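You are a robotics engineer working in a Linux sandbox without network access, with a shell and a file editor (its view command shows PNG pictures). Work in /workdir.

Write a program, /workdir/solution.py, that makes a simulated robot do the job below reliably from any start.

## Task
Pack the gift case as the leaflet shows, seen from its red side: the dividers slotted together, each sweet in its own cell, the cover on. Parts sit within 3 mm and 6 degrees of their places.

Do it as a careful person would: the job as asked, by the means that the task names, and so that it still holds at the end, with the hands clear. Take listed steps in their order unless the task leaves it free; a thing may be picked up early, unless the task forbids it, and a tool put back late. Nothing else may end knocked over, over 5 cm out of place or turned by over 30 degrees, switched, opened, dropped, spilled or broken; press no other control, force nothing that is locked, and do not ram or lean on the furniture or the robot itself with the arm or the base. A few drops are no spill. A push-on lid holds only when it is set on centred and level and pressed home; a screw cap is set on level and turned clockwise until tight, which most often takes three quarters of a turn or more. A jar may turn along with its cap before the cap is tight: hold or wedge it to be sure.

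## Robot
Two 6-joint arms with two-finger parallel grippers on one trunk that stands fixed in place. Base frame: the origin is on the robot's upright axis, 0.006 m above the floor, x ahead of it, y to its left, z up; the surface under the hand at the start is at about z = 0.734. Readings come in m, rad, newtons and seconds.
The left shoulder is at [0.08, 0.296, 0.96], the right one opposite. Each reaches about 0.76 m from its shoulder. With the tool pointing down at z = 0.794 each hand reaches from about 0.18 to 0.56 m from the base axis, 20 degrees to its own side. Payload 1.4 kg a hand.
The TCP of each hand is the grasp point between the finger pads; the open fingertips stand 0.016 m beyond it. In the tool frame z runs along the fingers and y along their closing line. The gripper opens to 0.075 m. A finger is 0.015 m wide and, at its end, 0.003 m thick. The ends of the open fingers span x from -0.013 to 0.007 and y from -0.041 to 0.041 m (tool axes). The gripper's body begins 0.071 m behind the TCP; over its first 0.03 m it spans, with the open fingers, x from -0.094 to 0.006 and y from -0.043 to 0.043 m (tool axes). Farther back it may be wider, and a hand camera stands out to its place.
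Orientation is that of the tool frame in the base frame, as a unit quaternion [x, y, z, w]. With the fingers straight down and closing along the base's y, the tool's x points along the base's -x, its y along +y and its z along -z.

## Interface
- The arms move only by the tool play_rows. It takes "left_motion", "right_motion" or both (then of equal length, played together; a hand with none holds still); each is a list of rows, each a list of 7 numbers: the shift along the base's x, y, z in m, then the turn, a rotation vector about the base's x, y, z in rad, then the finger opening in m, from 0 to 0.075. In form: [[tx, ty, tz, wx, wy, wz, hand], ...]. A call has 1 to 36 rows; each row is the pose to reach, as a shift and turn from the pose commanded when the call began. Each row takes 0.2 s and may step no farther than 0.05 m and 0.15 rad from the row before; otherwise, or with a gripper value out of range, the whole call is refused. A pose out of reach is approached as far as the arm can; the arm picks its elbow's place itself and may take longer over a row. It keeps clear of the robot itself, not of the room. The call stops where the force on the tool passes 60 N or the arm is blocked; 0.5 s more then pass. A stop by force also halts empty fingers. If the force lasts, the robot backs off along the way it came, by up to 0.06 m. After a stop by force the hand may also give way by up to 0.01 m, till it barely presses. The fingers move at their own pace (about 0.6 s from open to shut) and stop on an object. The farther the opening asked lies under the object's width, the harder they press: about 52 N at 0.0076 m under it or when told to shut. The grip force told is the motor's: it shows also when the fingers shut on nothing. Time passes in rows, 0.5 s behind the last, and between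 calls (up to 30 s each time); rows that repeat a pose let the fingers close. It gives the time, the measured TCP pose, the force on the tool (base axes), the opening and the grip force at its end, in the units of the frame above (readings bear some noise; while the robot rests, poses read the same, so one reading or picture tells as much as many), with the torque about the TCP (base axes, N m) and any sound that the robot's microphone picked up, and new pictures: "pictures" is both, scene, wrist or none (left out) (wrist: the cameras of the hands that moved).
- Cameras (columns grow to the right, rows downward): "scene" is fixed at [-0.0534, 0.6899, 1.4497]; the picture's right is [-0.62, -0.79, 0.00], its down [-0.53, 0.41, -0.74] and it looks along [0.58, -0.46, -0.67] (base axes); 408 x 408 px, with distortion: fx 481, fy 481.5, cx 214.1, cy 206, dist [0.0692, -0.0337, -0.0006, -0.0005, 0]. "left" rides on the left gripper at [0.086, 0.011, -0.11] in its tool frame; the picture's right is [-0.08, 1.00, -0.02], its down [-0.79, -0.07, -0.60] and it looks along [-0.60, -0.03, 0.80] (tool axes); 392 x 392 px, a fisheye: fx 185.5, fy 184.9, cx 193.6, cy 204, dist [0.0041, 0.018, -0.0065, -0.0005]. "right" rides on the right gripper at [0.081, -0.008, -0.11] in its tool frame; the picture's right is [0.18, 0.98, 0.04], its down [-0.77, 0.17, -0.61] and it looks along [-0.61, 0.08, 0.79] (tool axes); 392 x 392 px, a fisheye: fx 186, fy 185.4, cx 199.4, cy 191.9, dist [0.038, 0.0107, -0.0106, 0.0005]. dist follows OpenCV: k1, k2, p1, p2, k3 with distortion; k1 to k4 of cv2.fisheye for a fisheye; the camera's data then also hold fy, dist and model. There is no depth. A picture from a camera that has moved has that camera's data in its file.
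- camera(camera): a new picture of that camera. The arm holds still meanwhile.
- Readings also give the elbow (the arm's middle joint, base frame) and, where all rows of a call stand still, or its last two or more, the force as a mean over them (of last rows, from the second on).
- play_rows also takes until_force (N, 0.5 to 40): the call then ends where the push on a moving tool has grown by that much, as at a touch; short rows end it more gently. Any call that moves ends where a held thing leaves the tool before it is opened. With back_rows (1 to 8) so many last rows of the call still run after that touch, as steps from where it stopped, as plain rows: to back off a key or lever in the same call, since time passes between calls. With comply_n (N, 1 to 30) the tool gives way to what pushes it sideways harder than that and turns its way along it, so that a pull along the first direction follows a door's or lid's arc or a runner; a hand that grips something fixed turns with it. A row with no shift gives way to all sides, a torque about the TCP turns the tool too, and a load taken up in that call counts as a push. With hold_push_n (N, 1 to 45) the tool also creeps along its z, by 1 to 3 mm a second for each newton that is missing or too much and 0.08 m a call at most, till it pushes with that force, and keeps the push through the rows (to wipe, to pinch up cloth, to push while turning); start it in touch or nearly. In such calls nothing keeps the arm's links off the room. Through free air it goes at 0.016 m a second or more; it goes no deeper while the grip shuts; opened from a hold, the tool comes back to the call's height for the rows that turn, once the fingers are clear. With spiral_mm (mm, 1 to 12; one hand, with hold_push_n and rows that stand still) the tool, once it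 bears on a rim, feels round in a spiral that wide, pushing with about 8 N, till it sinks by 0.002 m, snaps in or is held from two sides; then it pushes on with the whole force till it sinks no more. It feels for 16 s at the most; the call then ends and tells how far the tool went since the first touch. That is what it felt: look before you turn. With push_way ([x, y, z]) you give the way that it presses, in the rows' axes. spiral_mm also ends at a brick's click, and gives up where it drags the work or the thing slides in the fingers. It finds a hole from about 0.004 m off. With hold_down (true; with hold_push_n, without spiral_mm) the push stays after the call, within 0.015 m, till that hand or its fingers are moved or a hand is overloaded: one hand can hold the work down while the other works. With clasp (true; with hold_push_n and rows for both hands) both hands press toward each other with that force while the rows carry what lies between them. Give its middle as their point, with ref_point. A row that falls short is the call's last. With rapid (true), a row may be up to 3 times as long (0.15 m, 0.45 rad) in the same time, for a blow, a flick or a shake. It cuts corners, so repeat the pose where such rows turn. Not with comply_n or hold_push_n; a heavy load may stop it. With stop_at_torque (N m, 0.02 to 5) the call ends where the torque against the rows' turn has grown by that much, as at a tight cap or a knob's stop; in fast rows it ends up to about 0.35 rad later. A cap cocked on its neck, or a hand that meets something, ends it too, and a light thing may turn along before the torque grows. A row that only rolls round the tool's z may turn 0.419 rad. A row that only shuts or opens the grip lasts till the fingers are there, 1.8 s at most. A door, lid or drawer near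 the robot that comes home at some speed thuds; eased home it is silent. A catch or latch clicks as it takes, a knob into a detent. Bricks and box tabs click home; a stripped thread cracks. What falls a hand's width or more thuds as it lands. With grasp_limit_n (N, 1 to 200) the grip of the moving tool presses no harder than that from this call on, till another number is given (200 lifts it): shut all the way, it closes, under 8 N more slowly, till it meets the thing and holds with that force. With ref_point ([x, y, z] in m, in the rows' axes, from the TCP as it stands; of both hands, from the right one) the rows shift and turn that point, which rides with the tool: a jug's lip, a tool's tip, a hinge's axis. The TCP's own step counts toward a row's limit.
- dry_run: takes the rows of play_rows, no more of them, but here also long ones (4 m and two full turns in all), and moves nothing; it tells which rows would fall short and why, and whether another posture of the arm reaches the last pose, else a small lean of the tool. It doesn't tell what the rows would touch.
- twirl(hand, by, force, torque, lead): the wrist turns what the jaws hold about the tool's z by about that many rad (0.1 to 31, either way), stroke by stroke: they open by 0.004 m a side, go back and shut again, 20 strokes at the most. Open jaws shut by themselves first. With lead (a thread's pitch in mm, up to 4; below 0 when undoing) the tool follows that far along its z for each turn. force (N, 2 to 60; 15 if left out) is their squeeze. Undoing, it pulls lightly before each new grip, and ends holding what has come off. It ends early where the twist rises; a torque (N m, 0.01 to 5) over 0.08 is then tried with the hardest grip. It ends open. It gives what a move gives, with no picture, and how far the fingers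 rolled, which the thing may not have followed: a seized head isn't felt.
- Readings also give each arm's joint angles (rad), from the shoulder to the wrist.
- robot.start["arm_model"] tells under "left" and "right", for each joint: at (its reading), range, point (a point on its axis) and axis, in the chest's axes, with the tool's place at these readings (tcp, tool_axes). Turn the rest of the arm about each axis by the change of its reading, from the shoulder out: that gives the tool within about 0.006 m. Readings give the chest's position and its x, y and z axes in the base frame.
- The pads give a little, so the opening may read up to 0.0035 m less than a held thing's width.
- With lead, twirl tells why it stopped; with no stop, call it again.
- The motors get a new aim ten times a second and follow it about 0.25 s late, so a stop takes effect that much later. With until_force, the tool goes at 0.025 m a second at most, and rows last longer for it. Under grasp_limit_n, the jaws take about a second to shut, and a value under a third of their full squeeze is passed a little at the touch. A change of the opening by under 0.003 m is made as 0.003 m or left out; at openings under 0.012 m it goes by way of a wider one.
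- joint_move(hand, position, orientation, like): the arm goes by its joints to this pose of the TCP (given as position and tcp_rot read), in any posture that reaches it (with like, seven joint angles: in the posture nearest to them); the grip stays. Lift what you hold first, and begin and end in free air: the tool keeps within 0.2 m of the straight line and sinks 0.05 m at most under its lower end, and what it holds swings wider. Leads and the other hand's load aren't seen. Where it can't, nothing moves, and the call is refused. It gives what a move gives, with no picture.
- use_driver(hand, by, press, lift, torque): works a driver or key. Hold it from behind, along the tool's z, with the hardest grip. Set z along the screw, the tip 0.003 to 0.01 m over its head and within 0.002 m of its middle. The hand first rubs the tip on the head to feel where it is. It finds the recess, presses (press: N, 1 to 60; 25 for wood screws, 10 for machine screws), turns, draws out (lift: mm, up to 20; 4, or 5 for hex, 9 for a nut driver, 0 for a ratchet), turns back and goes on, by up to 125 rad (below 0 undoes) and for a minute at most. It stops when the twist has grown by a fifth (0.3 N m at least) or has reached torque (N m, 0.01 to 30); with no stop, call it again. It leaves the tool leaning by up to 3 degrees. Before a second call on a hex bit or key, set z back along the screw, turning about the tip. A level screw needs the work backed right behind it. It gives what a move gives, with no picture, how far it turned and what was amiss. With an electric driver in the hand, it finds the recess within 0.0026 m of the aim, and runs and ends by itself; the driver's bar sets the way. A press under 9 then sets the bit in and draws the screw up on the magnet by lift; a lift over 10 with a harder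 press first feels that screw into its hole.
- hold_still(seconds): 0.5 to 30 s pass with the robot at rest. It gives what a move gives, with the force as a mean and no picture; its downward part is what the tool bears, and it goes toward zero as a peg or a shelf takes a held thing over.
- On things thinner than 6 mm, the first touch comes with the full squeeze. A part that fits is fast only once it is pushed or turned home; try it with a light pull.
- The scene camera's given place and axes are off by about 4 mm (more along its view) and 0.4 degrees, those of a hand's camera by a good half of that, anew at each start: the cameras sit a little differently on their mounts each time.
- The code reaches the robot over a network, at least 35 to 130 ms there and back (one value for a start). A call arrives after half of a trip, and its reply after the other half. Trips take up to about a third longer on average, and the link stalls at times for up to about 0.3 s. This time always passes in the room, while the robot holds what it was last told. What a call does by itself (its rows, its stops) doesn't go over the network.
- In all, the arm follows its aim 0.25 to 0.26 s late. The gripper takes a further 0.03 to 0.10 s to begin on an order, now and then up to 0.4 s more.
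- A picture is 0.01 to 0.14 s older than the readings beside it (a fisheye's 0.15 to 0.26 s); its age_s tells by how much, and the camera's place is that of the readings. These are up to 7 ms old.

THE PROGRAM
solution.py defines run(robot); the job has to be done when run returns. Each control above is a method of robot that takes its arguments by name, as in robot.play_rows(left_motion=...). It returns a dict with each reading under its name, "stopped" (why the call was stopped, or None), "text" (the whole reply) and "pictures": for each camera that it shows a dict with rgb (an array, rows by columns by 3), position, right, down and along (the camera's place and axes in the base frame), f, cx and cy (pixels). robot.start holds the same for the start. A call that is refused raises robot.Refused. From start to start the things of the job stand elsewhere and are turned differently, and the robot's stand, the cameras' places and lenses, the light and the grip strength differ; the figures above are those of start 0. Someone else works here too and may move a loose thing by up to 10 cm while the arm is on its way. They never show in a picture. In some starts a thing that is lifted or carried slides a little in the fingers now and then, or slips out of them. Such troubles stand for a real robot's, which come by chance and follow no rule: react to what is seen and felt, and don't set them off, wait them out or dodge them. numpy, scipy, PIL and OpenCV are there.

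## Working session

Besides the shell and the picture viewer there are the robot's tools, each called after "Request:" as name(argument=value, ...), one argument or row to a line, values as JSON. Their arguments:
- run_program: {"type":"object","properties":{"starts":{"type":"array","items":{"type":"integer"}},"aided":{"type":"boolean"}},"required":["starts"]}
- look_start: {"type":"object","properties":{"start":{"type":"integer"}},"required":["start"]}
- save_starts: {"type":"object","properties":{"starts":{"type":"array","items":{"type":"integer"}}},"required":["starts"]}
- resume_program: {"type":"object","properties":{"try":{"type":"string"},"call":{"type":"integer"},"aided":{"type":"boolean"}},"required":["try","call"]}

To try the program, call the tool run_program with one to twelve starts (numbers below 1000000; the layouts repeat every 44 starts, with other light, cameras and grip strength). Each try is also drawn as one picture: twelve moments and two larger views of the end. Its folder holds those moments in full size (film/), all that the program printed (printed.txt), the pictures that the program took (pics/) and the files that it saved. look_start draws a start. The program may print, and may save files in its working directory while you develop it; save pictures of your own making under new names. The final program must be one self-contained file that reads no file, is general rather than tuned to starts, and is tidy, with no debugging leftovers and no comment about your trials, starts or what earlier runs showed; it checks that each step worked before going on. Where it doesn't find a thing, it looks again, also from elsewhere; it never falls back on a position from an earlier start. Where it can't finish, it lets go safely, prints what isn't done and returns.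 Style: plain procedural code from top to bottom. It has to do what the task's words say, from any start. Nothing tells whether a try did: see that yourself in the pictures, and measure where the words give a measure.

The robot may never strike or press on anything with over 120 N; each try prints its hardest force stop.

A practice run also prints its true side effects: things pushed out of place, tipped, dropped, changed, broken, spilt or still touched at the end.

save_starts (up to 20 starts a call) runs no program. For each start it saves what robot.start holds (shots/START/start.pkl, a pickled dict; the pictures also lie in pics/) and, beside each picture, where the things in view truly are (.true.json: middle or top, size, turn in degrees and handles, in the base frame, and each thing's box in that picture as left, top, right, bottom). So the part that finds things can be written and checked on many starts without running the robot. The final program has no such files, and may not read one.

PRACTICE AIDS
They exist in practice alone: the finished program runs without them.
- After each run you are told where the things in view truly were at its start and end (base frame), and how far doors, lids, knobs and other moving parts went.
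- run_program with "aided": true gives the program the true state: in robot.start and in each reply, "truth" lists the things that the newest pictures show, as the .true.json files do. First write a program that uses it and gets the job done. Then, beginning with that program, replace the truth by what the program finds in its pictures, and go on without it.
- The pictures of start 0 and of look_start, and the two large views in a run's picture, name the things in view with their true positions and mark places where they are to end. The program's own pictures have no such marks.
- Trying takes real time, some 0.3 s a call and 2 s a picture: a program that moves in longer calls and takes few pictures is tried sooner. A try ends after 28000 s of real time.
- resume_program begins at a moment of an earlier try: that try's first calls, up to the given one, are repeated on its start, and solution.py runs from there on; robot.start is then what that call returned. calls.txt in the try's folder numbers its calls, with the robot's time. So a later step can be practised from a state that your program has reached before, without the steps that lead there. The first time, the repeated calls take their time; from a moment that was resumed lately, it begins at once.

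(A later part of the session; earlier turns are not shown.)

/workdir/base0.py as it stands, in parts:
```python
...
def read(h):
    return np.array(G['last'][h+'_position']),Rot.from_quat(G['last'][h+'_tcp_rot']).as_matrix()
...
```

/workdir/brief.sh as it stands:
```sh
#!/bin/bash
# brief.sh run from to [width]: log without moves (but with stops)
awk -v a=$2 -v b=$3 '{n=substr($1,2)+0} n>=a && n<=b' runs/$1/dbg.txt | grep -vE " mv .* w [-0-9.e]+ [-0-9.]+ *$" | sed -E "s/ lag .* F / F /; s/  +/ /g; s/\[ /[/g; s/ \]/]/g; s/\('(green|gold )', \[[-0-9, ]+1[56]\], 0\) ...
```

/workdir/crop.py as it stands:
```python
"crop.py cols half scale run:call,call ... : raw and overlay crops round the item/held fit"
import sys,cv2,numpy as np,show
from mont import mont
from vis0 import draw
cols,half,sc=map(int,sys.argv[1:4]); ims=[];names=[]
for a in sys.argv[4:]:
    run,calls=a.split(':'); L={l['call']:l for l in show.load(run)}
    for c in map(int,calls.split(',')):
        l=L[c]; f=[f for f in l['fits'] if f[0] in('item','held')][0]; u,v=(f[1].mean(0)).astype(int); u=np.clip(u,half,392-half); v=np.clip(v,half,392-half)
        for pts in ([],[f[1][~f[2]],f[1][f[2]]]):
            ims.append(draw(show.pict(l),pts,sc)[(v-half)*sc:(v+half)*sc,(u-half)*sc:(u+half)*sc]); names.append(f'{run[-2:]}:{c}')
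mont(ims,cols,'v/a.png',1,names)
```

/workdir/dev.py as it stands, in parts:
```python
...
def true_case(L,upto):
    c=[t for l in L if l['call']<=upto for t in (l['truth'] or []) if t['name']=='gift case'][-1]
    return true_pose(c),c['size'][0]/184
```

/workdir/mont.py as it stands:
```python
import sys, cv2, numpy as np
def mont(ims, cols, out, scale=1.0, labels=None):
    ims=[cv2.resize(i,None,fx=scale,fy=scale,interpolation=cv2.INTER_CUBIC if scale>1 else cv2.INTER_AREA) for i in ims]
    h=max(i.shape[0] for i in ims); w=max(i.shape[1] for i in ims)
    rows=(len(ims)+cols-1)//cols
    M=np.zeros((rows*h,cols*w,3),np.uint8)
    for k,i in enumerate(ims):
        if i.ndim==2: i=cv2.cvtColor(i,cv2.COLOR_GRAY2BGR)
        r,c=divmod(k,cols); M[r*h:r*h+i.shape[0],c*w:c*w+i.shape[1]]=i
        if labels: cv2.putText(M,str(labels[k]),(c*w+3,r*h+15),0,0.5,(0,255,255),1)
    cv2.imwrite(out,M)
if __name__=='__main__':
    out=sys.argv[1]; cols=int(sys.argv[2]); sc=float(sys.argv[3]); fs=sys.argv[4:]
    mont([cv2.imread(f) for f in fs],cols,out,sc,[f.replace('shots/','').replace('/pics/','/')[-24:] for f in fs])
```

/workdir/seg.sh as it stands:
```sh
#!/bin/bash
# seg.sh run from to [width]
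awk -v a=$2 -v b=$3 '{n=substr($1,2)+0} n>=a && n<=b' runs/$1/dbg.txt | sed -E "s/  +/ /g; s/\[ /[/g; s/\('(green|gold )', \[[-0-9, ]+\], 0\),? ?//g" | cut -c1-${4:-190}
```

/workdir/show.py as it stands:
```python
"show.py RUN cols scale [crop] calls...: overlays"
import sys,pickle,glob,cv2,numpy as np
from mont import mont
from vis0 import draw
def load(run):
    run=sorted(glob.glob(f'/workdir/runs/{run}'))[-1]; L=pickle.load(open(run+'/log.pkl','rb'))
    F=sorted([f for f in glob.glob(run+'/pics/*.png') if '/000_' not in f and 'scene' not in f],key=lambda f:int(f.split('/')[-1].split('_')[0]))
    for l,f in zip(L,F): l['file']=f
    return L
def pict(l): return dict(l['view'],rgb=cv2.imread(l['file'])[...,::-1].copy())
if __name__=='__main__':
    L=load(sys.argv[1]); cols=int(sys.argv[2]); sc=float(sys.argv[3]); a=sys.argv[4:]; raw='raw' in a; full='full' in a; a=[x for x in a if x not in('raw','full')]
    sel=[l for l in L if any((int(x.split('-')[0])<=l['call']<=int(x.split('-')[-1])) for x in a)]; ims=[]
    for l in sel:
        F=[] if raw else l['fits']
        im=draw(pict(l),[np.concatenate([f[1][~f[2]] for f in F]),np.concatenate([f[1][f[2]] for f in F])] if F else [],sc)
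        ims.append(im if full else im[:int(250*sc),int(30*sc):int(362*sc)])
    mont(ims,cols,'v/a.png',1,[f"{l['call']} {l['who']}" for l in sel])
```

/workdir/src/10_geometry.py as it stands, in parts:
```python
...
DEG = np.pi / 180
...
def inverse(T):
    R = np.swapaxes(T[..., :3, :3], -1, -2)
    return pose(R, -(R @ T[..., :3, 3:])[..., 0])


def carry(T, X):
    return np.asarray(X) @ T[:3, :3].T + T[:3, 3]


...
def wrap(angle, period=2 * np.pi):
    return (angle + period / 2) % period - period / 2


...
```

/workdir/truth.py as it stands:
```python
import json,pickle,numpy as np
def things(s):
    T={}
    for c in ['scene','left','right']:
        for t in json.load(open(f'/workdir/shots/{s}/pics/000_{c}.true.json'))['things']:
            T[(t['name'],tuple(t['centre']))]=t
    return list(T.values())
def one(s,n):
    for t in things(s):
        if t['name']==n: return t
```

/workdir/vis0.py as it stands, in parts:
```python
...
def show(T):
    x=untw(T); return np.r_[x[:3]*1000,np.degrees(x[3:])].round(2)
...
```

View /workdir/v/b.png

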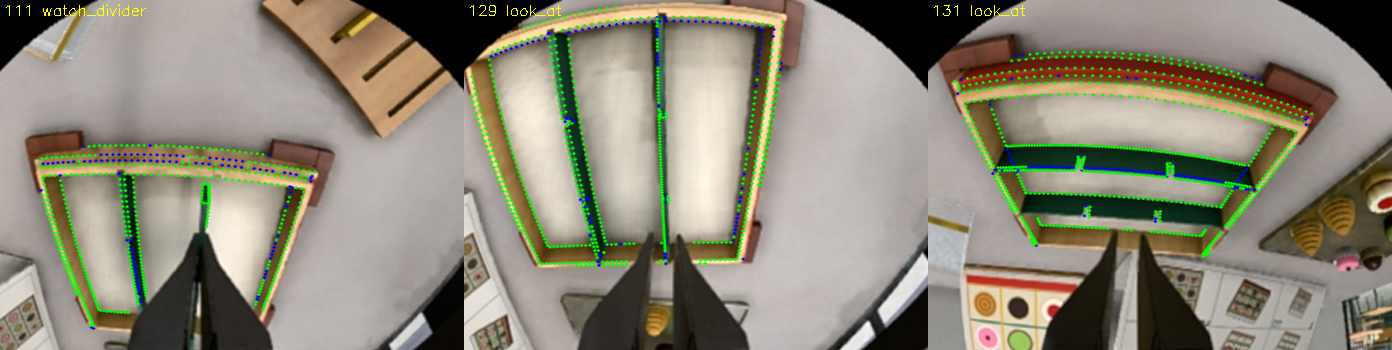

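```bash
cd /workdir && ./brief.sh 048_start19 135 235 170 | grep -v "fit \(case\|rack\)" | head -75; echo; ./brief.sh 048_start6 135 185 170 | grep -v "fit \(case\|rack\)" | head -40
```

```text
[146] fit held 0.93 29 [0.4 0.0 0.0 -0.0 -0.0 -0.0]
[146] try
[147] now [-3. 0. 0. 25.53 35.5] [0 0 0 0 0] 0 [-3.2 0.6 0.6 26.0 35.5]
[150] now [-2.31 1.1 1.0 19.6 28.9]
[151] now [0. 0. 0. 13.53 21.5] [2 0 0 0 0] 0 [-3.6 0.3 0.2 13.0 22.7]
[152] now [0. 0. 0. 13.53 21.5] [3 0 0 0 0] 0 [-2.9 0.1 0.5 13.1 22.5]
[153] now [0. 0. 0. 13.53 21.5] [4 0 0 0 0] 0 [-1.7 -0.0 0.0 8.5 17.4]
[154] off [0. 0. 0. 5.77 9.7] [0. 2.5 2.5 0. 0.] 0 [-0.4 -3.1 -2.1 0.0 4.0]
[155] now [0. 0. 0. 5.77 9.7] [0. 2.5 2.5 0. 0.] 0.1577 [-1.0 -1.5 -0.8 0.1 4.3]
[155] result True [('gold ', [1, 27, 17], 2), ('green', [-27, -1, 16], 1)]
[156] now [0 0 0 0 0] [0. 0. 0. 0. 0.] 0.1577 [-2.69 0.4 0.6 -1.6 0.5]
[161] fit held 0.81 68 [-0.0 -1.4 -0.2 0.1 -0.3 0.2]
[161] inspect 0.8088 [-0.08 -1.4 -0.2 0.1 -0.3 0.2] [('gold ', [1, 27, 16], 1), ('green', [-27, -1, 16], 1)]
[163] fit held 0.72 274 [-0.4 0.0 1.0 0.3 0.4 -0.]
[163] inspect 0.7153 [-0.52 -1.4 0.7 0.5 0.0 0.2] [('gold ', [1, 27, 16], 1), ('green', [-27, -1, 16], 1)]
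[163] STEP gold divider
[163] plan right 2.428 [-58.8 0. 28.41 0. 175.0 0.] [0. 0. 0. 0.]
[165] find rack 0.9339 0.3783 -0.3124 -0.4538
[165] slots {3: 5}
[165] plan right 2.428 [-58.79 0. 28.4 0. 175.0 0.] [0. 0. 0. 0.]
[178] fit held 0.86 29 [0.6 0.1 0.0 0.0 0. -0.1]
[178] try
[179] off [-3. 0. 0. 25.5 35.5] [0 0 0 0 0] 0 [-2.05 1.8 1.8 29.0 37.5]
[180] now [-3. 0. 0. 25.5 35.5] [0 0 0 0 0] -0.1093 [-2.3 1.91 1.5 28.7 37.3]
[182] now [-4.17 1.1 0.9 17.6 28.8]
[183] now [0. 0. 0. 13.5 21.5] [2 0 0 0 0] -0.1093 [-4.42 0.2 -0.2 6.7 16.9]
[184] now [0. 0. 0. 5.75 9.7] [0. 2.5 2.5 0. 0.] -0.1093 [-1.0 -0.9 -0.3 5.9 10.9]
[185] now [0. 0. 0. 5.75 9.7] [0 5 3 0 0] -0.1093 [-1.1 -1.3 -0.4 5.7 10.4]
[186] now [0. 0. 0. 5.75 9.7] [0 3 5 0 0] -0.1093 [-0.9 -0.8 -0.6 6.1 10.8]
[187] now [0. 0. 0. 5.75 9.7] [0 6 6 0 0] -0.1093 [-0.8 -0.5 -0.8 6.0 10.7]
[187] result False [('gold ', [1, -26, 25], 1), ('green', [-27, -1, 15], 1)]
[189] fit held 0.9 29 [0.26 0.1 -0.0 0.0 -0.0 -0.1]
[189] try
[190] now [-3. 0. 0. 25.52 35.5] [0 0 0 0 0] 0 [-1.2 0.9 0.7 29.3 36.7]
[192] now [-3.47 1.6 0.9 19.1 29.7]
[193] now [0. 0. 0. 13.52 21.5] [2 0 0 0 0] 0 [-3.1 0.3 0.3 6.8 16.5]
[194] now [0. 0. 0. 5.76 9.7] [0. 2.5 2.5 0. 0.] 0 [-0.8 -1.6 -0.6 5.8 10.3]
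[195] now [0. 0. 0. 5.76 9.7] [0 5 3 0 0] 0 [-0.5 -1.2 -0.6 6.0 10.1]
[196] now [0. 0. 0. 5.76 9.7] [0 3 5 0 0] 0 [-0.7 -0.3 -0.7 6.0 10.2]
[197] now [0. 0. 0. 5.76 9.7] [0 6 6 0 0] 0 [-0.8 -0.7 -0.5 5.6 10.1]
[197] result False [('gold ', [1, -27, 25], 1), ('green', [-27, -1, 15], 1)]
[199] fit held 0.93 29 [0.0 0.1 -0.0 0.0 -0.0 -0.1]
[199] try
[200] off [-3. 0. 0. 25.54 35.5] [0 0 0 0 0] 0 [-2.4 3.0 2.7 28.5 37.2]
[201] now [-3. 0. 0. 25.54 35.5] [0 0 0 0 0] -0.1739 [-3.8 1.8 1.1 26.8 37.1]
[202] now [-4.05 -1.7 -1. 18.6 29.3]
[203] now [0. 0. 0. 13.54 21.5] [2 0 0 0 0] -0.1739 [-1.9 -1.4 -0.8 8.2 17.9]
[204] off [0. 0. 0. 5.77 9.7] [0. 2.5 2.5 0. 0.] -0.1739 [-0.1 -2.7 -2.0 5.5 10.0]
[205] now [0. 0. 0. 5.77 9.7] [0. 2.5 2.5 0. 0.] -0.02845 [-0.8 -0.5 -0.6 5.9 9.9]
[206] now [0. 0. 0. 5.77 9.7] [0 5 3 0 0] -0.02845 [-0.9 -0.9 -0.3 5.5 10.0]
[207] now [0. 0. 0. 5.77 9.7] [0 3 5 0 0] -0.02845 [-0.7 -0.1 -0.6 6.2 10.2]
[208] now [0. 0. 0. 5.77 9.7] [0 6 6 0 0] -0.02845 [-1.0 -0.4 -0.4 5.5 9.9]
[208] result False [('gold ', [1, -26, 25], 1), ('green', [-27, -1, 15], 1)]
[210] fit held 0.9 29 [0.17 0.1 -0.0 0. -0.0 -0.1]
[210] try
[211] now [-3. 0. 0. 25.55 35.5] [0 0 0 0 0] 0 [-2.0 0.9 0.6 28.7 36.6]
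[214] now [-2.36 1.7 1.2 15.7 25.8]
[215] now [0. 0. 0. 13.55 21.5] [2 0 0 0 0] 0 [-2.1 -0.1 -0.2 8.2 18.1]
[216] now [0. 0. 0. 5.77 9.7] [0. 2.5 2.5 0. 0.] 0 [-0.2 -1.9 -1.5 5.4 10.1]
[217] now [0. 0. 0. 5.77 9.7] [0 5 3 0 0] 0 [-0.4 -2.1 -0.9 5.7 10.0]
[218] now [0. 0. 0. 5.77 9.7] [0 3 5 0 0] 0 [-0.5 -0.2 -0.4 6.0 10.0]
[219] now [0. 0. 0. 5.77 9.7] [0 6 6 0 0] 0 [-0.7 -0.4 -0.0 6. 10.1]
[219] result False [('gold ', [1, -26, 25], 1), ('green', [-27, -1, 15], 1)]
[221] fit held 0.93 29 [0.1 0.1 -0.0 0.0 -0.0 -0.1]
[221] try
[222] off [-3. 0. 0. 25.56 35.5] [0 0 0 0 0] 0 [-1.5 2.3 1.7 28.0 36.5]
[223] now [-3. 0. 0. 25.56 35.5] [0 0 0 0 0] -0.1245 [-3.0 1.1 0.8 27.4 36.8]
[225] now [-3.29 -0.5 -0.8 19.2 29.2]
[226] now [0. 0. 0. 13.56 21.5] [2 0 0 0 0] -0.1245 [-2.3 -1.3 -0.9 6.8 16.5]
[227] off [0. 0. 0. 5.78 9.7] [0. 2.5 2.5 0. 0.] -0.1245 [0.4 -3.2 -1.8 5.4 10.]
[228] off [0. 0. 0. 5.78 9.7] [0. 2.5 2.5 0. 0.] 0.02702 [-0.3 -2.4 -1.4 5.4 9.5]
[229] now [0. 0. 0. 5.78 9.7] [0. 2.5 2.5 0. 0.] 0.1448 [-0.7 -0.2 0.3 6.2 10.0]
[230] now [0. 0. 0. 5.78 9.7] [0 5 3 0 0] 0.1448 [-0.9 -0.1 0.4 6.3 9.8]
[231] now [0. 0. 0. 5.78 9.7] [0 3 5 0 0] 0.1448 [-0.9 1.2 0.4 6.4 10.3]
[232] now [0. 0. 0. 5.78 9.7] [0 6 6 0 0] 0.1448 [-1.0 0.9 0.5 6.0 9.8]

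[139] fit held 0.93 28 [0.1 -0.0 -0.0 0.0 -0.0 0.0]
[139] try
[140] off [-3. 0. 0. 24.55 34.5] [0 0 0 0 0] 0 [-2.4 2.8 2.4 29.7 37.0]
[141] now [-3. 0. 0. 24.55 34.5] [0 0 0 0 0] -0.1593 [-3.0 -1.0 -1.4 26.6 35.9]
[143] now [-3.56 -1.5 -1.2 16.8 27.4]
[144] off [0. 0. 0. 12.55 20.5] [2 0 0 0 0] -0.1593 [-1.9 -2.8 -1.9 6.2 15.6]
[145] off [0. 0. 0. 12.55 20.5] [2 0 0 0 0] -0.01409 [-1.3 -2.7 -1.8 6.3 15.5]
[146] now [0. 0. 0. 12.55 20.5] [2 0 0 0 0] 0.1247 [-0.6 -1.7 -1.6 7.1 16.1]
[147] off [0. 0. 0. 5.28 9.2] [0. 2.5 2.5 0. 0.] 0.1247 [2.3 -1.9 -2.1 7.4 10.9]
[148] now [0. 0. 0. 5.28 9.2] [0. 2.5 2.5 0. 0.] 0.2464 [1.3 -0.2 -1.0 7.4 10.9]
[149] off [0. 0. 0. 5.28 9.2] [0 5 3 0 0] 0.2464 [0.9 -2.3 -1.7 7.1 10.7]
[150] now [0. 0. 0. 5.28 9.2] [0 5 3 0 0] 0.3698 [1.3 -0.8 -1.0 8.2 11.1]
[151] now [0. 0. 0. 5.28 9.2] [0 3 5 0 0] 0.3698 [1.0 0.1 -1.0 7.5 10.4]
[152] now [0. 0. 0. 5.28 9.2] [0 6 6 0 0] 0.3698 [0.0 -1.0 -1.5 7.3 10.6]
[152] result False [('gold ', [1, -32, 25], 1), ('green', [-28, -1, 16], 2)]
[154] fit held 0.97 29 [0.0 -0.0 -0.0 0.1 -0.0 0.0]
[154] try
[155] now [-3. 0. 0. 24.54 34.5] [0 0 0 0 0] 0 [-1.6 1.2 0.8 28.8 37.1]
[157] now [-4.13 -0.4 -0.6 17.6 28.5]
[158] off [0. 0. 0. 12.54 20.5] [2 0 0 0 0] 0 [-1.3 -1.9 -1.9 6.6 16.1]
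[159] now [0. 0. 0. 12.54 20.5] [2 0 0 0 0] 0.1153 [-0.6 -1.2 -1.2 8.3 17.4]
[160] now [0. 0. 0. 5.27 9.2] [0. 2.5 2.5 0. 0.] 0.1153 [1.7 -1.5 -1.2 6.2 10.0]
[161] off [0. 0. 0. 5.27 9.2] [0 5 3 0 0] 0.1153 [1.0 -2.1 -1.5 6.2 9.9]
[162] now [0. 0. 0. 5.27 9.2] [0 5 3 0 0] 0.2274 [1.1 -1.3 -1.7 5.9 9.8]
[163] now [0. 0. 0. 5.27 9.2] [0 3 5 0 0] 0.2274 [1.1 -0.5 -1.4 6.2 9.9]
[164] now [0. 0. 0. 5.27 9.2] [0 6 6 0 0] 0.2274 [1.4 -1.0 -1.6 7.4 10.6]
[164] result False [('gold ', [1, -27, 24], 1), ('green', [-29, -1, 16], 1)]
[166] fit held 0.93 29 [-0.0 -0.0 -0.0 0.0 -0.0 0.0]
[166] try
[167] now [-3. 0. 0. 24.54 34.5] [0 0 0 0 0] 0 [-3.0 1.4 0.6 28.0 36.5]
[169] now [-4.07 -0.5 -0.6 15.4 26.2]
[170] off [0. 0. 0. 12.54 20.5] [2 0 0 0 0] 0 [-1.0 -1.9 -2. 7.9 16.9]
[171] now [0. 0. 0. 12.54 20.5] [2 0 0 0 0] 0.1177 [-0.7 -1.8 -1.6 8.0 16.8]
[172] now [0. 0. 0. 5.27 9.2] [0. 2.5 2.5 0. 0.] 0.1177 [0.9 -1.4 -1.5 5.1 9.4]
[173] off [0. 0. 0. 5.27 9.2] [0 5 3 0 0] 0.1177 [0.9 -3.0 -2.2 5.1 9.0]
[174] now [0. 0. 0. 5.27 9.2] [0 5 3 0 0] 0.2779 [0.7 -1.4 -1.8 5.7 9.3]
[175] now [0. 0. 0. 5.27 9.2] [0 3 5 0 0] 0.2779 [0.7 -0.8 -1.5 5.4 9.2]
[176] now [0. 0. 0. 5.27 9.2] [0 6 6 0 0] 0.2779 [0.6 -0.7 -1.1 5.6 9.4]
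[176] result False [('gold ', [2, -26, 24], 1), ('green', [-28, -1, 16], 1)]
[178] fit held 0.93 29 [0.1 -0.0 -0.0 0.0 -0.0 0.0]
```

```bash
cd /workdir; cat > t39.py <<'E'
# held divider: believed pose in case vs truth, at each watch
exec(open('dev.py').read())
import re
for run in sorted(sum([glob.glob(f'runs/{p}') for p in sys.argv[1:]],[])):
    L=show.load(run[5:]); txt=open(run+'/dbg.txt').read(); out=[]
    for l,n in zip(L,L[1:]):
        if l['who']!='watch_divider' or l['call']>215: continue
        f=[f for f in l['fits'] if f[0]=='held']; c=[f for f in l['fits'] if f[0]=='case']
        if not f or not c: continue
        rel=inverse(c[0][3])@f[0][3]; W,s=true_case(L,l['call'])
        D=[t for t in l['truth'] or [] if 'divider' in t['name'] and 'rack' not in t['name'] and t['centre'][2]-W[2,3]>0.035]
        if not D: continue
        t=D[0]; yaw=wrap(t['yaw']*DEG-np.arctan2(W[1,0],W[0,0]),np.pi/2)/DEG; est=wrap(np.arctan2(rel[1,0],rel[0,0]),np.pi/2)/DEG
        p=carry(inverse(rel),carry(inverse(W),t['centre'])/s)*1000
        out.append(f"{l['call']}{t['name'][:2]}n{len(f[0][2])}:{yaw-est:.1f}/{p[1]:.1f}")
    print(run[5:],' '.join(out))
print(t)
E
python3 t39.py '048*' '046*' | cut -c1-250; python3 crop.py 4 100 3 048_start19:178,189 048_start6:139,154 >/dev/null 2>&1; python3 show.py 048_start19 3 1.3 raw full 161 178 189
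```

```text
046_start10 47grn35:-0.0/-31222.9 78grn31:-0.2/23463.8 111grn44:0.3/-26202.8 143gon29:-0.4/31500.9 175gon28:-1.0/-25848.9
046_start11 50grn44:-0.0/30279.6 81grn44:-1.1/29210.9 98grn43:-0.9/25633.7 132grn48:-0.1/-27167.1 162grn44:-0.7/-27700.4 196gon42:0.1/27008.9
046_start23 46grn199:-0.2/27233.7 78grn182:-0.4/-26578.8 108gon36:0.1/26436.0 139gon37:0.5/-29443.1
046_start3 
046_start4 47grn159:-0.1/27600.5 80grn45:-0.5/28978.5 108gon41:-0.1/28417.8 144gon41:0.2/-28523.1
046_start5 47grn82:0.2/-29460.0 82grn76:0.3/25915.5 123gon29:-0.2/26218.5 156gon37:-0.2/-27832.2 171gon36:-0.9/-29869.0 182gon36:0.1/-27011.8
046_start6 47grn31:-0.3/-29248.3 76grn30:-0.4/27196.9 105gon37:-0.1/27811.9 138gon28:0.2/-27856.6
046_start8 44grn39:-1.0/-27557.1 76grn42:-0.2/26984.8 107gon40:-0.7/25855.1 140gon36:-0.1/-26268.8
048_start12 46grn47:0.3/-31862.4 79grn45:0.2/20927.4 113gon42:0.1/29662.5 146gon41:-0.3/-25915.1
048_start13 51grn40:0.0/28810.1 88grn39:0.3/-27087.4 118gon27:-0.8/25474.0 152gon31:-0.3/-26561.8
048_start15 47grn196:-0.6/24934.8 80grn43:0.0/28434.4 112gon32:-0.9/27770.3 146gon37:-0.9/-27021.1
048_start16 47grn32:-0.1/-27450.5 80grn35:-0.4/28124.2 113gon25:-0.6/25799.8 149gon31:0.4/-29731.0 163gon32:0.0/-29573.1 176gon31:0.9/-29749.0 189gon41:-0.3/-28740.3 203gon32:-0.0/-29771.4 215gon32:-0.0/-29586.1
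048_start17 47grn194:0.5/-134436.3 67grn193:-0.2/-133827.5 90grn194:0.2/-132548.0 112grn194:0.1/-132441.4
048_start19 46grn74:0.3/29231.5 78grn75:0.6/27970.1 111grn30:-0.5/19513.3 146gon29:-0.5/26185.6 178gon29:-0.4/-29827.5 189gon29:-0.9/-29371.5 199gon29:0.1/-29503.9 210gon29:-0.7/-29385.2
048_start22 47grn89:0.1/24737.1 83grn43:-0.4/29136.6 115gon31:-0.9/27053.1 149gon40:-0.2/-27377.5
048_start23 46grn201:-0.1/28374.9 80grn180:-0.3/-28531.0 111gon36:-0.1/28683.0 142gon36:0.1/-29271.6
048_start26 46grn43:0.1/-28685.4 76grn45:-0.0/26638.0 106grn45:-0.9/26437.0 131grn45:0.0/20261.9 155grn47:0.6/19501.4 187grn47:0.9/22776.8
048_start28 47grn30:0.5/-27119.3 75grn30:0.3/24439.0 105gon30:1.1/26581.6 137gon28:0.1/-27949.8 157gon28:0.4/-29020.9
048_start3 47grn79:-0.1/29302.9 82grn43:0.2/27060.5 113gon37:0.1/26298.1 147gon40:-0.2/-27663.1
048_start6 46grn40:-0.1/-27968.2 77grn30:-0.3/27112.1 106gon29:-0.1/28973.7 139gon28:-0.5/-29658.1 154gon29:0.5/-29169.4 166gon29:0.1/-28763.0 178gon29:-0.9/-29642.2 190gon29:0.1/-29716.0 203gon29:0.1/-29242.0
{'name': 'gold divider', 'centre': [0.493, -0.037, 0.797], 'size': [0.168, 0.003, 0.021], 'yaw': 174.0, 'tilt': 0, 'foot_top_z': [0.786, 0.807]}
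```

View /workdir/v/a.png

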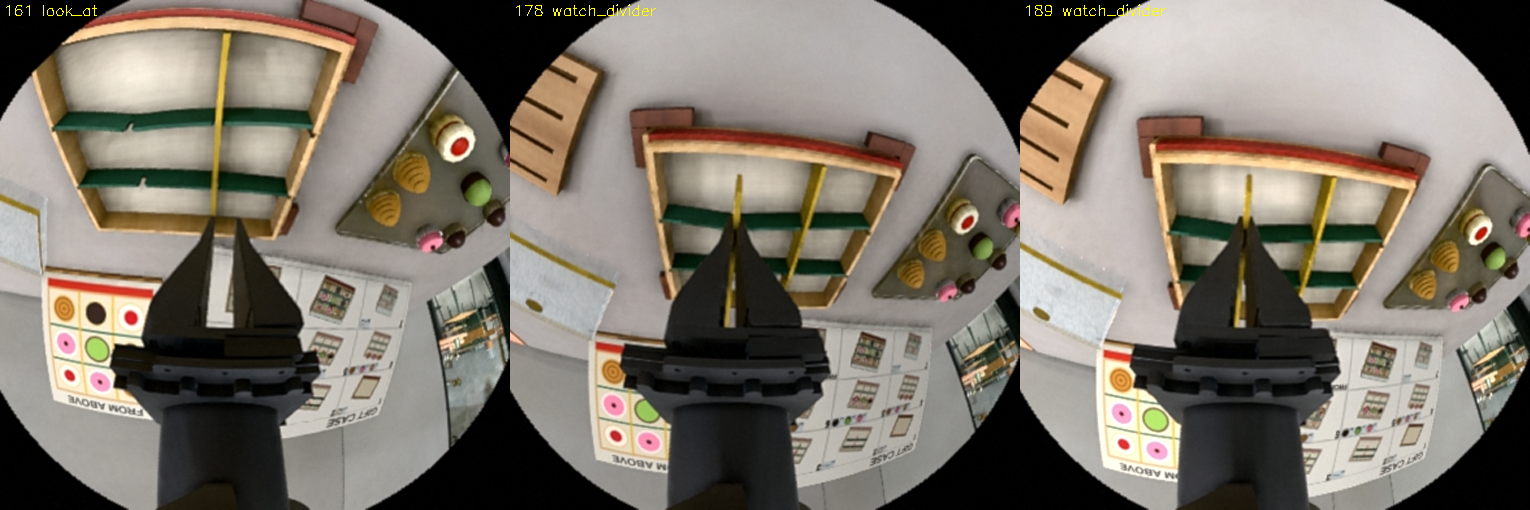

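```bash
cd /workdir && cat > pic.py <<'E'
"pic.py cols scale x0 y0 x1 y1 run:calls ..."
import sys,cv2,show
from mont import mont
cols=int(sys.argv[1]); sc=float(sys.argv[2]); x0,y0,x1,y1=map(int,sys.argv[3:7]); ims=[];lab=[]
for a in sys.argv[7:]:
    run,calls=a.split(':'); L=show.load(run)
    for c in calls.split(','):
        l=min(L,key=lambda l:abs(l['call']-int(c))); im=cv2.imread(l['file'])[y0:y1,x0:x1]
        ims.append(cv2.resize(im,None,fx=sc,fy=sc,interpolation=cv2.INTER_CUBIC)); lab.append(f"{run[9:]}:{l['call']}")
mont(ims,cols,'v/a.png',1,lab)
E
python3 pic.py 2 2.2 0 0 320 200 048_start19:129,131,161,163 048_start6:89,122
```

```text
(no output)
```

View /workdir/v/a.png

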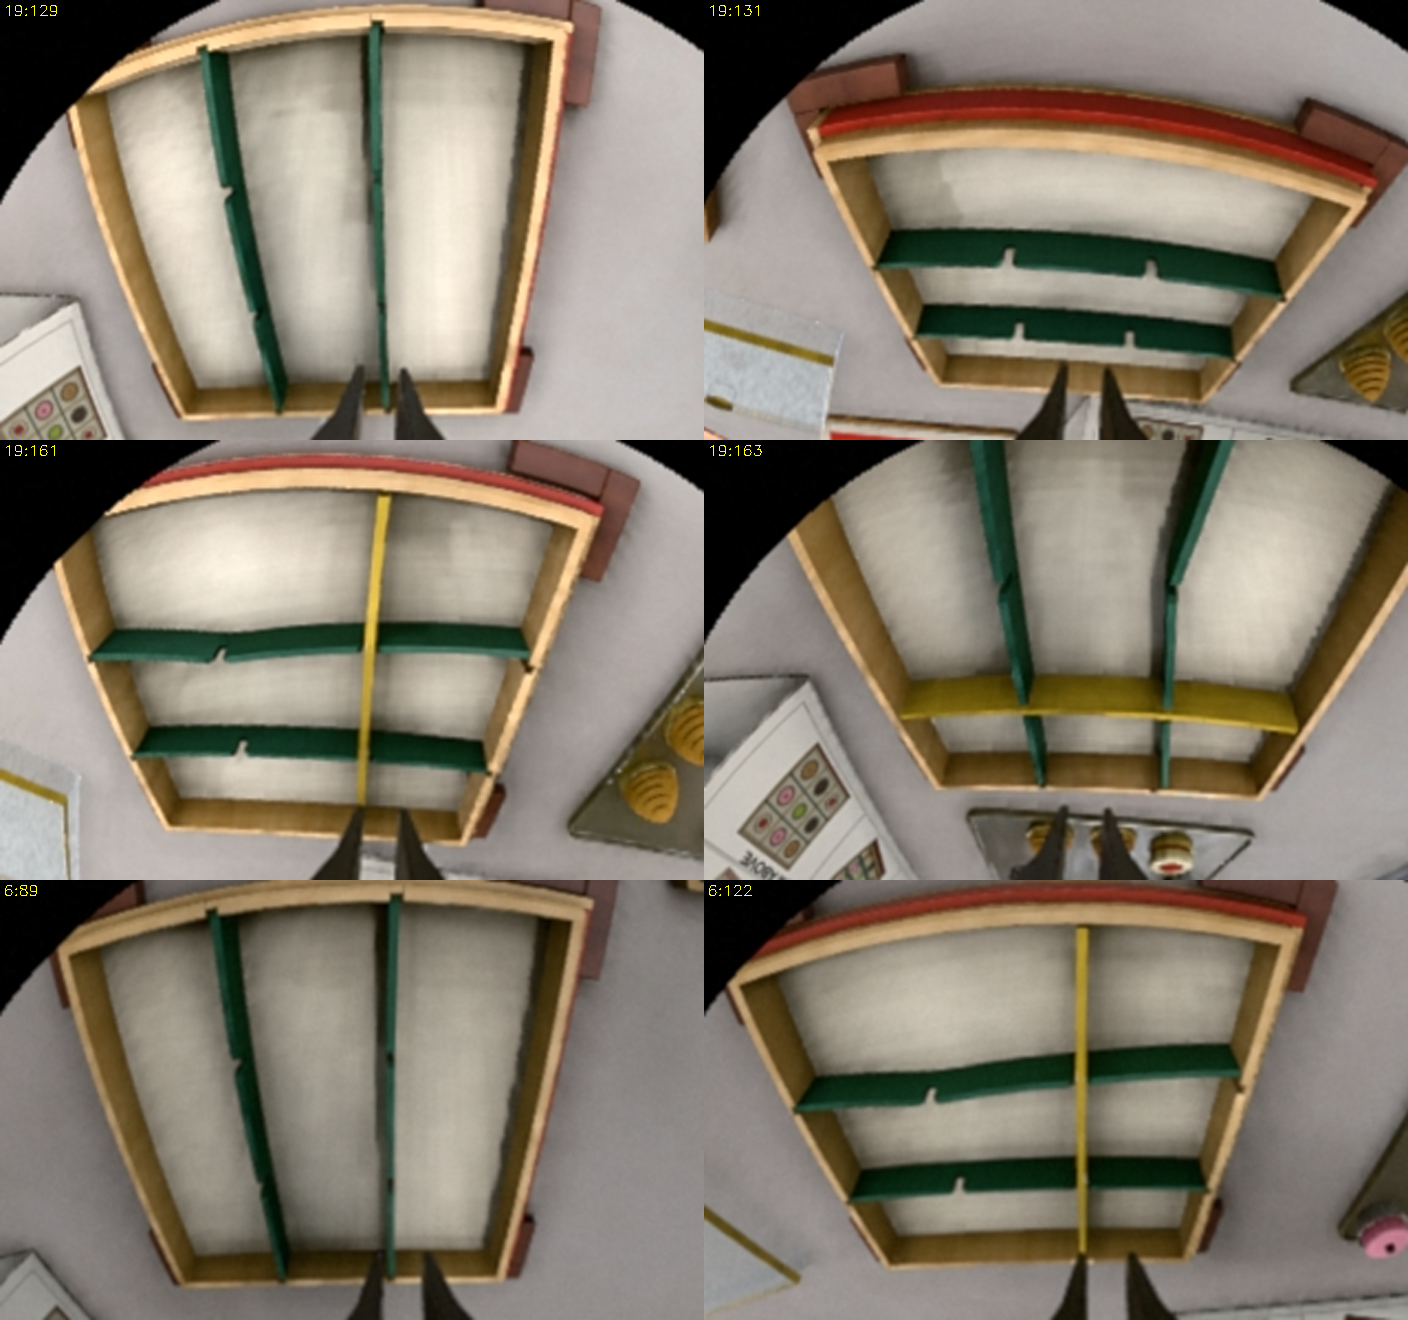

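```bash
cd /workdir; ./seg.sh 048_start19 150 158 200 | grep mv; echo; ./seg.sh 048_start6 112 119 200 | grep mv; echo;  ./brief.sh 048_start16 113 135 170 | grep -v "fit \(case\|rack\)"; grep -E "STEP|result True|inspect" runs/048_start16/dbg.txt | sed -n 12,40p | cut -c1-170;  python3 pic.py 2 2.2 0 0 320 200 048_start16:96,131,848,850
```

```text
[150] mv r steer<enter_notches [450. -20.6 808.4] lag [0. -0.7 2.4] [0 -13 15 -6 4 5] F [-0.6, -1.6, -0.1] w 0.0025 57 
[151] mv r work_in<enter_notches [448.8 -21.5 802.1] lag [-1.4 1.2 7.3] [1 -17 4 8 -7 1] F [0.9, 0.6, 2.5] w 0.0025 57.1 
[152] mv r work_in<enter_notches [449.4 -21.3 801.9] lag [-1.2 1.7 7.1] [2 -16 2 8 -5 4] F [-1.5, 0.5, 1.3] w 0.0025 56.6 
[153] mv r work_in<enter_notches [450.5 -21.5 796.9] lag [-0.2 1.8 2.1] [2 -9 9 -8 -2 1] F [-1.9, -1.3, 0.1] w 0.0025 56.8 
[154] mv r work_in<enter_notches [451.1 -23.7 784.4] lag [-0.8 1.6 1.2] [4 -10 15 -12 1 3] F [-0.3, 0.6, 0.5] w 0.0025 56.8 
[155] mv r work_in<enter_notches [450.5 -22.4 784.6] lag [-0.6 -0.9 1. ] [0 -8 11 -3 4 5] F [0.3, 0.6, 0.3] w 0.0025 57.4 
[156] mv r work_in<push_home [448.4 -21.1 781.1] lag [2.7 0.8 7.2] [-1 -6 -17 16 4 3] F [-3.7, -2.2, 3.2] w 0.0025 57.4 
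[157] mv r slacken<insert_divider [448.7 -21.3 781.3] lag [2.4 -0.2 5.1] [-1 -10 -1 2 6 2] F [1.4, 1.1, 0.7] w 0.0025 56.8 
[158] mv r grip<let_go [448.6 -21.4 781.1] lag [2.3 -0.4 4.9] [-2 -11 1 0 6 2] F [-0.7, -0.7, -0.3] w 0.0126 0 

[112] mv r steer<enter_notches [435.6 28. 802.1] lag [0.6 -1.4 2.7] [-2 -4 -3 8 2 -1] F [1.2, 1.1, -0.1] w 0.0023 51.6 
[113] mv r work_in<enter_notches [436.5 27.7 790.3] lag [0.9 0.4 1.8] [-1 -7 5 -6 0 0] F [-1.9, -1.5, 0.7] w 0.0023 50.9 
[114] mv r work_in<enter_notches [437.4 25. 777.9] lag [0.5 -0.5 0.6] [-1 -10 18 -14 0 1] F [-1.2, -1.5, 0.0] w 0.0023 51 
[115] mv r work_in<enter_notches [437.6 25.7 779.4] lag [0.6 -3. 1.4] [-5 -3 0 8 2 -2] F [-1.6, -2.3, -0.2] w 0.0023 50.9 
[116] mv r work_in<enter_notches [437.2 27.1 778.2] lag [0.2 -3.8 -0.2] [-3 -4 9 3 9 2] F [0.6, -0.9, -0.4] w 0.0023 51 
[117] mv r work_in<push_home [436.9 27.7 774.9] lag [4.6 -3. 5.8] [-7 -9 -7 8 8 -5] F [1.2, 1.0, 2.8] w 0.0023 50.9 
[118] mv r slacken<insert_divider [436.7 27.6 774.9] lag [2.7 -1.2 5.4] [-4 -9 -4 7 4 -3] F [0.2, 0.3, 1.5] w 0.0023 51.2 
[119] mv r grip<let_go [436.5 27.5 774.1] lag [2.2 -1. 4.6] [-3 -10 0 3 4 -2] F [0.2, 0.3, 0.7] w 0.0133 0 

[113] fit held 0.6 25 [0.49 -0.0 0.0 -0.0 0.0 -0.0]
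[113] try
[114] now [-3. 0. 0. 23.8 33.8] [0 0 0 0 0] 0 [-1.59 -1.7 -1. 26.3 35.2]
[116] now [-3.64 0.9 1.0 16.0 26.8]
[117] now [0. 0. 0. 11.8 19.8] [2 0 0 0 0] 0 [-2.2 1.01 1.0 10.3 20.3]
[118] off [0. 0. 0. 11.8 19.8] [3 0 0 0 0] 0 [-2.92 2.3 2.1 4.3 15.0]
[119] off [0. 0. 0. 11.8 19.8] [3 0 0 0 0] -0.1334 [-2.72 2.3 1.8 4.6 15.2]
[120] now [0. 0. 0. 11.8 19.8] [3 0 0 0 0] -0.2606 [-2.97 1.5 1.6 4.1 14.6]
[121] off [0. 0. 0. 4.9 8.9] [0. 2.5 2.5 0. 0.] -0.2606 [-1.84 -3.8 -2.5 -1.3 4.7]
[122] off [0. 0. 0. 4.9 8.9] [0. 2.5 2.5 0. 0.] -0.0714 [-2. -2.96 -1.8 -2.1 3.3]
[123] off [0. 0. 0. 4.9 8.9] [0. 2.5 2.5 0. 0.] 0.07249 [-2.09 -2.7 -1.9 -2.1 3.3]
[124] off [0. 0. 0. 4.9 8.9] [0. 2.5 2.5 0. 0.] 0.2117 [-2.11 -2.4 -1.6 -2.1 3.3]
[125] now [0. 0. 0. 4.9 8.9] [0. 2.5 2.5 0. 0.] 0.3328 [-1.87 -1.8 -1.1 -1.8 3.7]
[125] result True [('gold ', [0, 27, 18], 2), ]
[126] now [0 0 0 0 0] [0. 0. 0. 0. 0.] 0.3328 [-0.09 -0.4 -0.2 -2.3 -0.4]
[131] fit held 0.64 98 [-0. -0.9 1.0 0.2 -0.3 0.1]
[131] inspect 0.6429 [-0. -0.96 1.0 0.2 -0.3 0.1] []
[133] fit held 0.61 273 [0.2 -0.2 -2.2 -0.8 0.4 0.1]
[133] inspect 0.6081 [0.23 -1.2 -1.2 -0.6 0.1 0.3] []
[133] STEP gold divider
[133] plan right 2.97 [-55.7 0. 26.5 0. 170.0 0.] [0. 0. 0. 0.]
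[131] inspect 0.6429 [-0.   -0.96  1.04  0.25 -0.37  0.17] [('gold ', [2, 27, 15], 0), ('green', [29, 0, 15], 0), ('green', [-29, -2, 15], 0)]
[133] inspect 0.6081 [ 0.23 -1.24 -1.23 -0.61  0.11  0.33] [('gold ', [2, 27, 15], 0), ('green', [29, 0, 15], 0), ('green', [-29, -2, 15], 0)]
[133] STEP gold divider
[281] inspect 0.5978 [ 0.07 -0.83  1.41  0.07 -0.    1.63] [('gold ', [1, 27, 15], 0), ('gold ', [0, -28, 23], 4), ('green', [28, 0, 15], 0), ('green', [-29, -2, 15], 0)]
[283] inspect 0.6934 [ 0.24 -0.14  7.73  1.56  3.64  1.56] [('gold ', [1, 27, 15], 0), ('gold ', [0, -28, 23], 4), ('green', [28, 0, 15], 0), ('green', [-29, -2, 15], 0)]
[429] inspect 0.6277 [ 0.04 -0.99  0.85  0.41  0.01  0.93] [('gold ', [1, 27, 15], 0), ('gold ', [0, -28, 23], 3), ('green', [28, 0, 15], 1), ('green', [-30, -2, 15], 0)]
[431] inspect 0.7372 [ 0.32 -1.35  7.42 -1.78  3.62  0.9 ] [('gold ', [1, 27, 15], 0), ('gold ', [0, -28, 23], 3), ('green', [28, 0, 15], 1), ('green', [-30, -2, 15], 0)]
[582] inspect 0.7123 [-0.    0.03 -0.   -0.03 -0.11  1.47] [('gold ', [2, 28, 15], 0), ('gold ', [0, -28, 23], 5), ('green', [28, 0, 15], 0), ('green', [-26, 0, 15], 0)]
[584] inspect 0.7582 [ 0.18 -0.58  7.8  -2.12  5.06  1.83] [('gold ', [2, 28, 15], 0), ('gold ', [0, -28, 23], 5), ('green', [28, 0, 15], 0), ('green', [-26, 0, 15], 0)]
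[736] result True [('gold ', [2, 27, 15], 0), ('gold ', [-1, -26, 25], 1), ('green', [28, 0, 15], 1), ('green', [-27, -1, 15], 0)]
[761] inspect 0.6222 [-0.01 -0.76  0.09  0.09 -0.14  0.4 ] [('gold ', [1, 27, 15], 0), ('gold ', [0, -28, 23], 5), ('green', [27, -1, 15], 0), ('green', [-27, -1, 15], 0)
[763] inspect 0.7941 [ 0.03 -1.46  7.6  -2.17  4.43  0.54] [('gold ', [1, 27, 15], 0), ('gold ', [0, -28, 23], 5), ('green', [27, -1, 15], 0), ('green', [-27, -1, 15], 0)
[840] result True [('gold ', [1, 28, 15], 0), ('gold ', [-1, -28, 16], 1), ('green', [28, 0, 15], 0), ('green', [-32, -2, 15], 2)]
[848] inspect 0.6765 [-0.09 -0.8   1.94  0.22  0.43 -0.2 ] [('gold ', [1, 28, 15], 0), ('gold ', [0, -28, 15], 0), ('green', [29, 0, 15], 0), ('green', [-32, -1, 15], 2)]
[850] inspect 0.635 [-0.75 -1.27 -0.69 -1.2  -0.08 -0.08] [('gold ', [1, 28, 15], 0), ('gold ', [0, -28, 15], 0), ('green', [29, 0, 15], 0), ('green', [-32, -1, 15], 2)]
[850] STEP back row of sweets
[1058] STEP middle row of sweets
[1208] STEP front row of sweets
[1360] STEP last check of the packing
[1362] inspect 0.2774 [ 0.07 -0.    1.64 -0.11 -0.43  0.21] [('gold ', [2, 27, 15], 0), ('gold ', [2, -29, 15], 1), ('green', [29, 0, 15], 0), ('green', [-32, -2, 15], 1)
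[1364] inspect 0.6689 [ 0.44 -0.59 -0.23 -2.45 -0.53  0.51] [('gold ', [2, 27, 15], 0), ('gold ', [2, -29, 15], 1), ('green', [29, 0, 15], 0), ('green', [-32, -2, 15], 1)
[1367] inspect 0.4901 [ 0.01 -1.68  2.28  0.45  0.79 -0.76] [('gold ', [2, 27, 15], 0), ('gold ', [2, -29, 15], 1), ('green', [29, 0, 15], 0), ('green', [-32, -2, 15], 1)
[1369] inspect 0.6331 [ 0.44 -1.57  0.66  0.83 -1.55 -0.74] [('gold ', [2, 27, 15], 0), ('gold ', [2, -29, 15], 1), ('green', [29, 0, 15], 0), ('green', [-32, -2, 15], 1)
[1410] STEP cover
```

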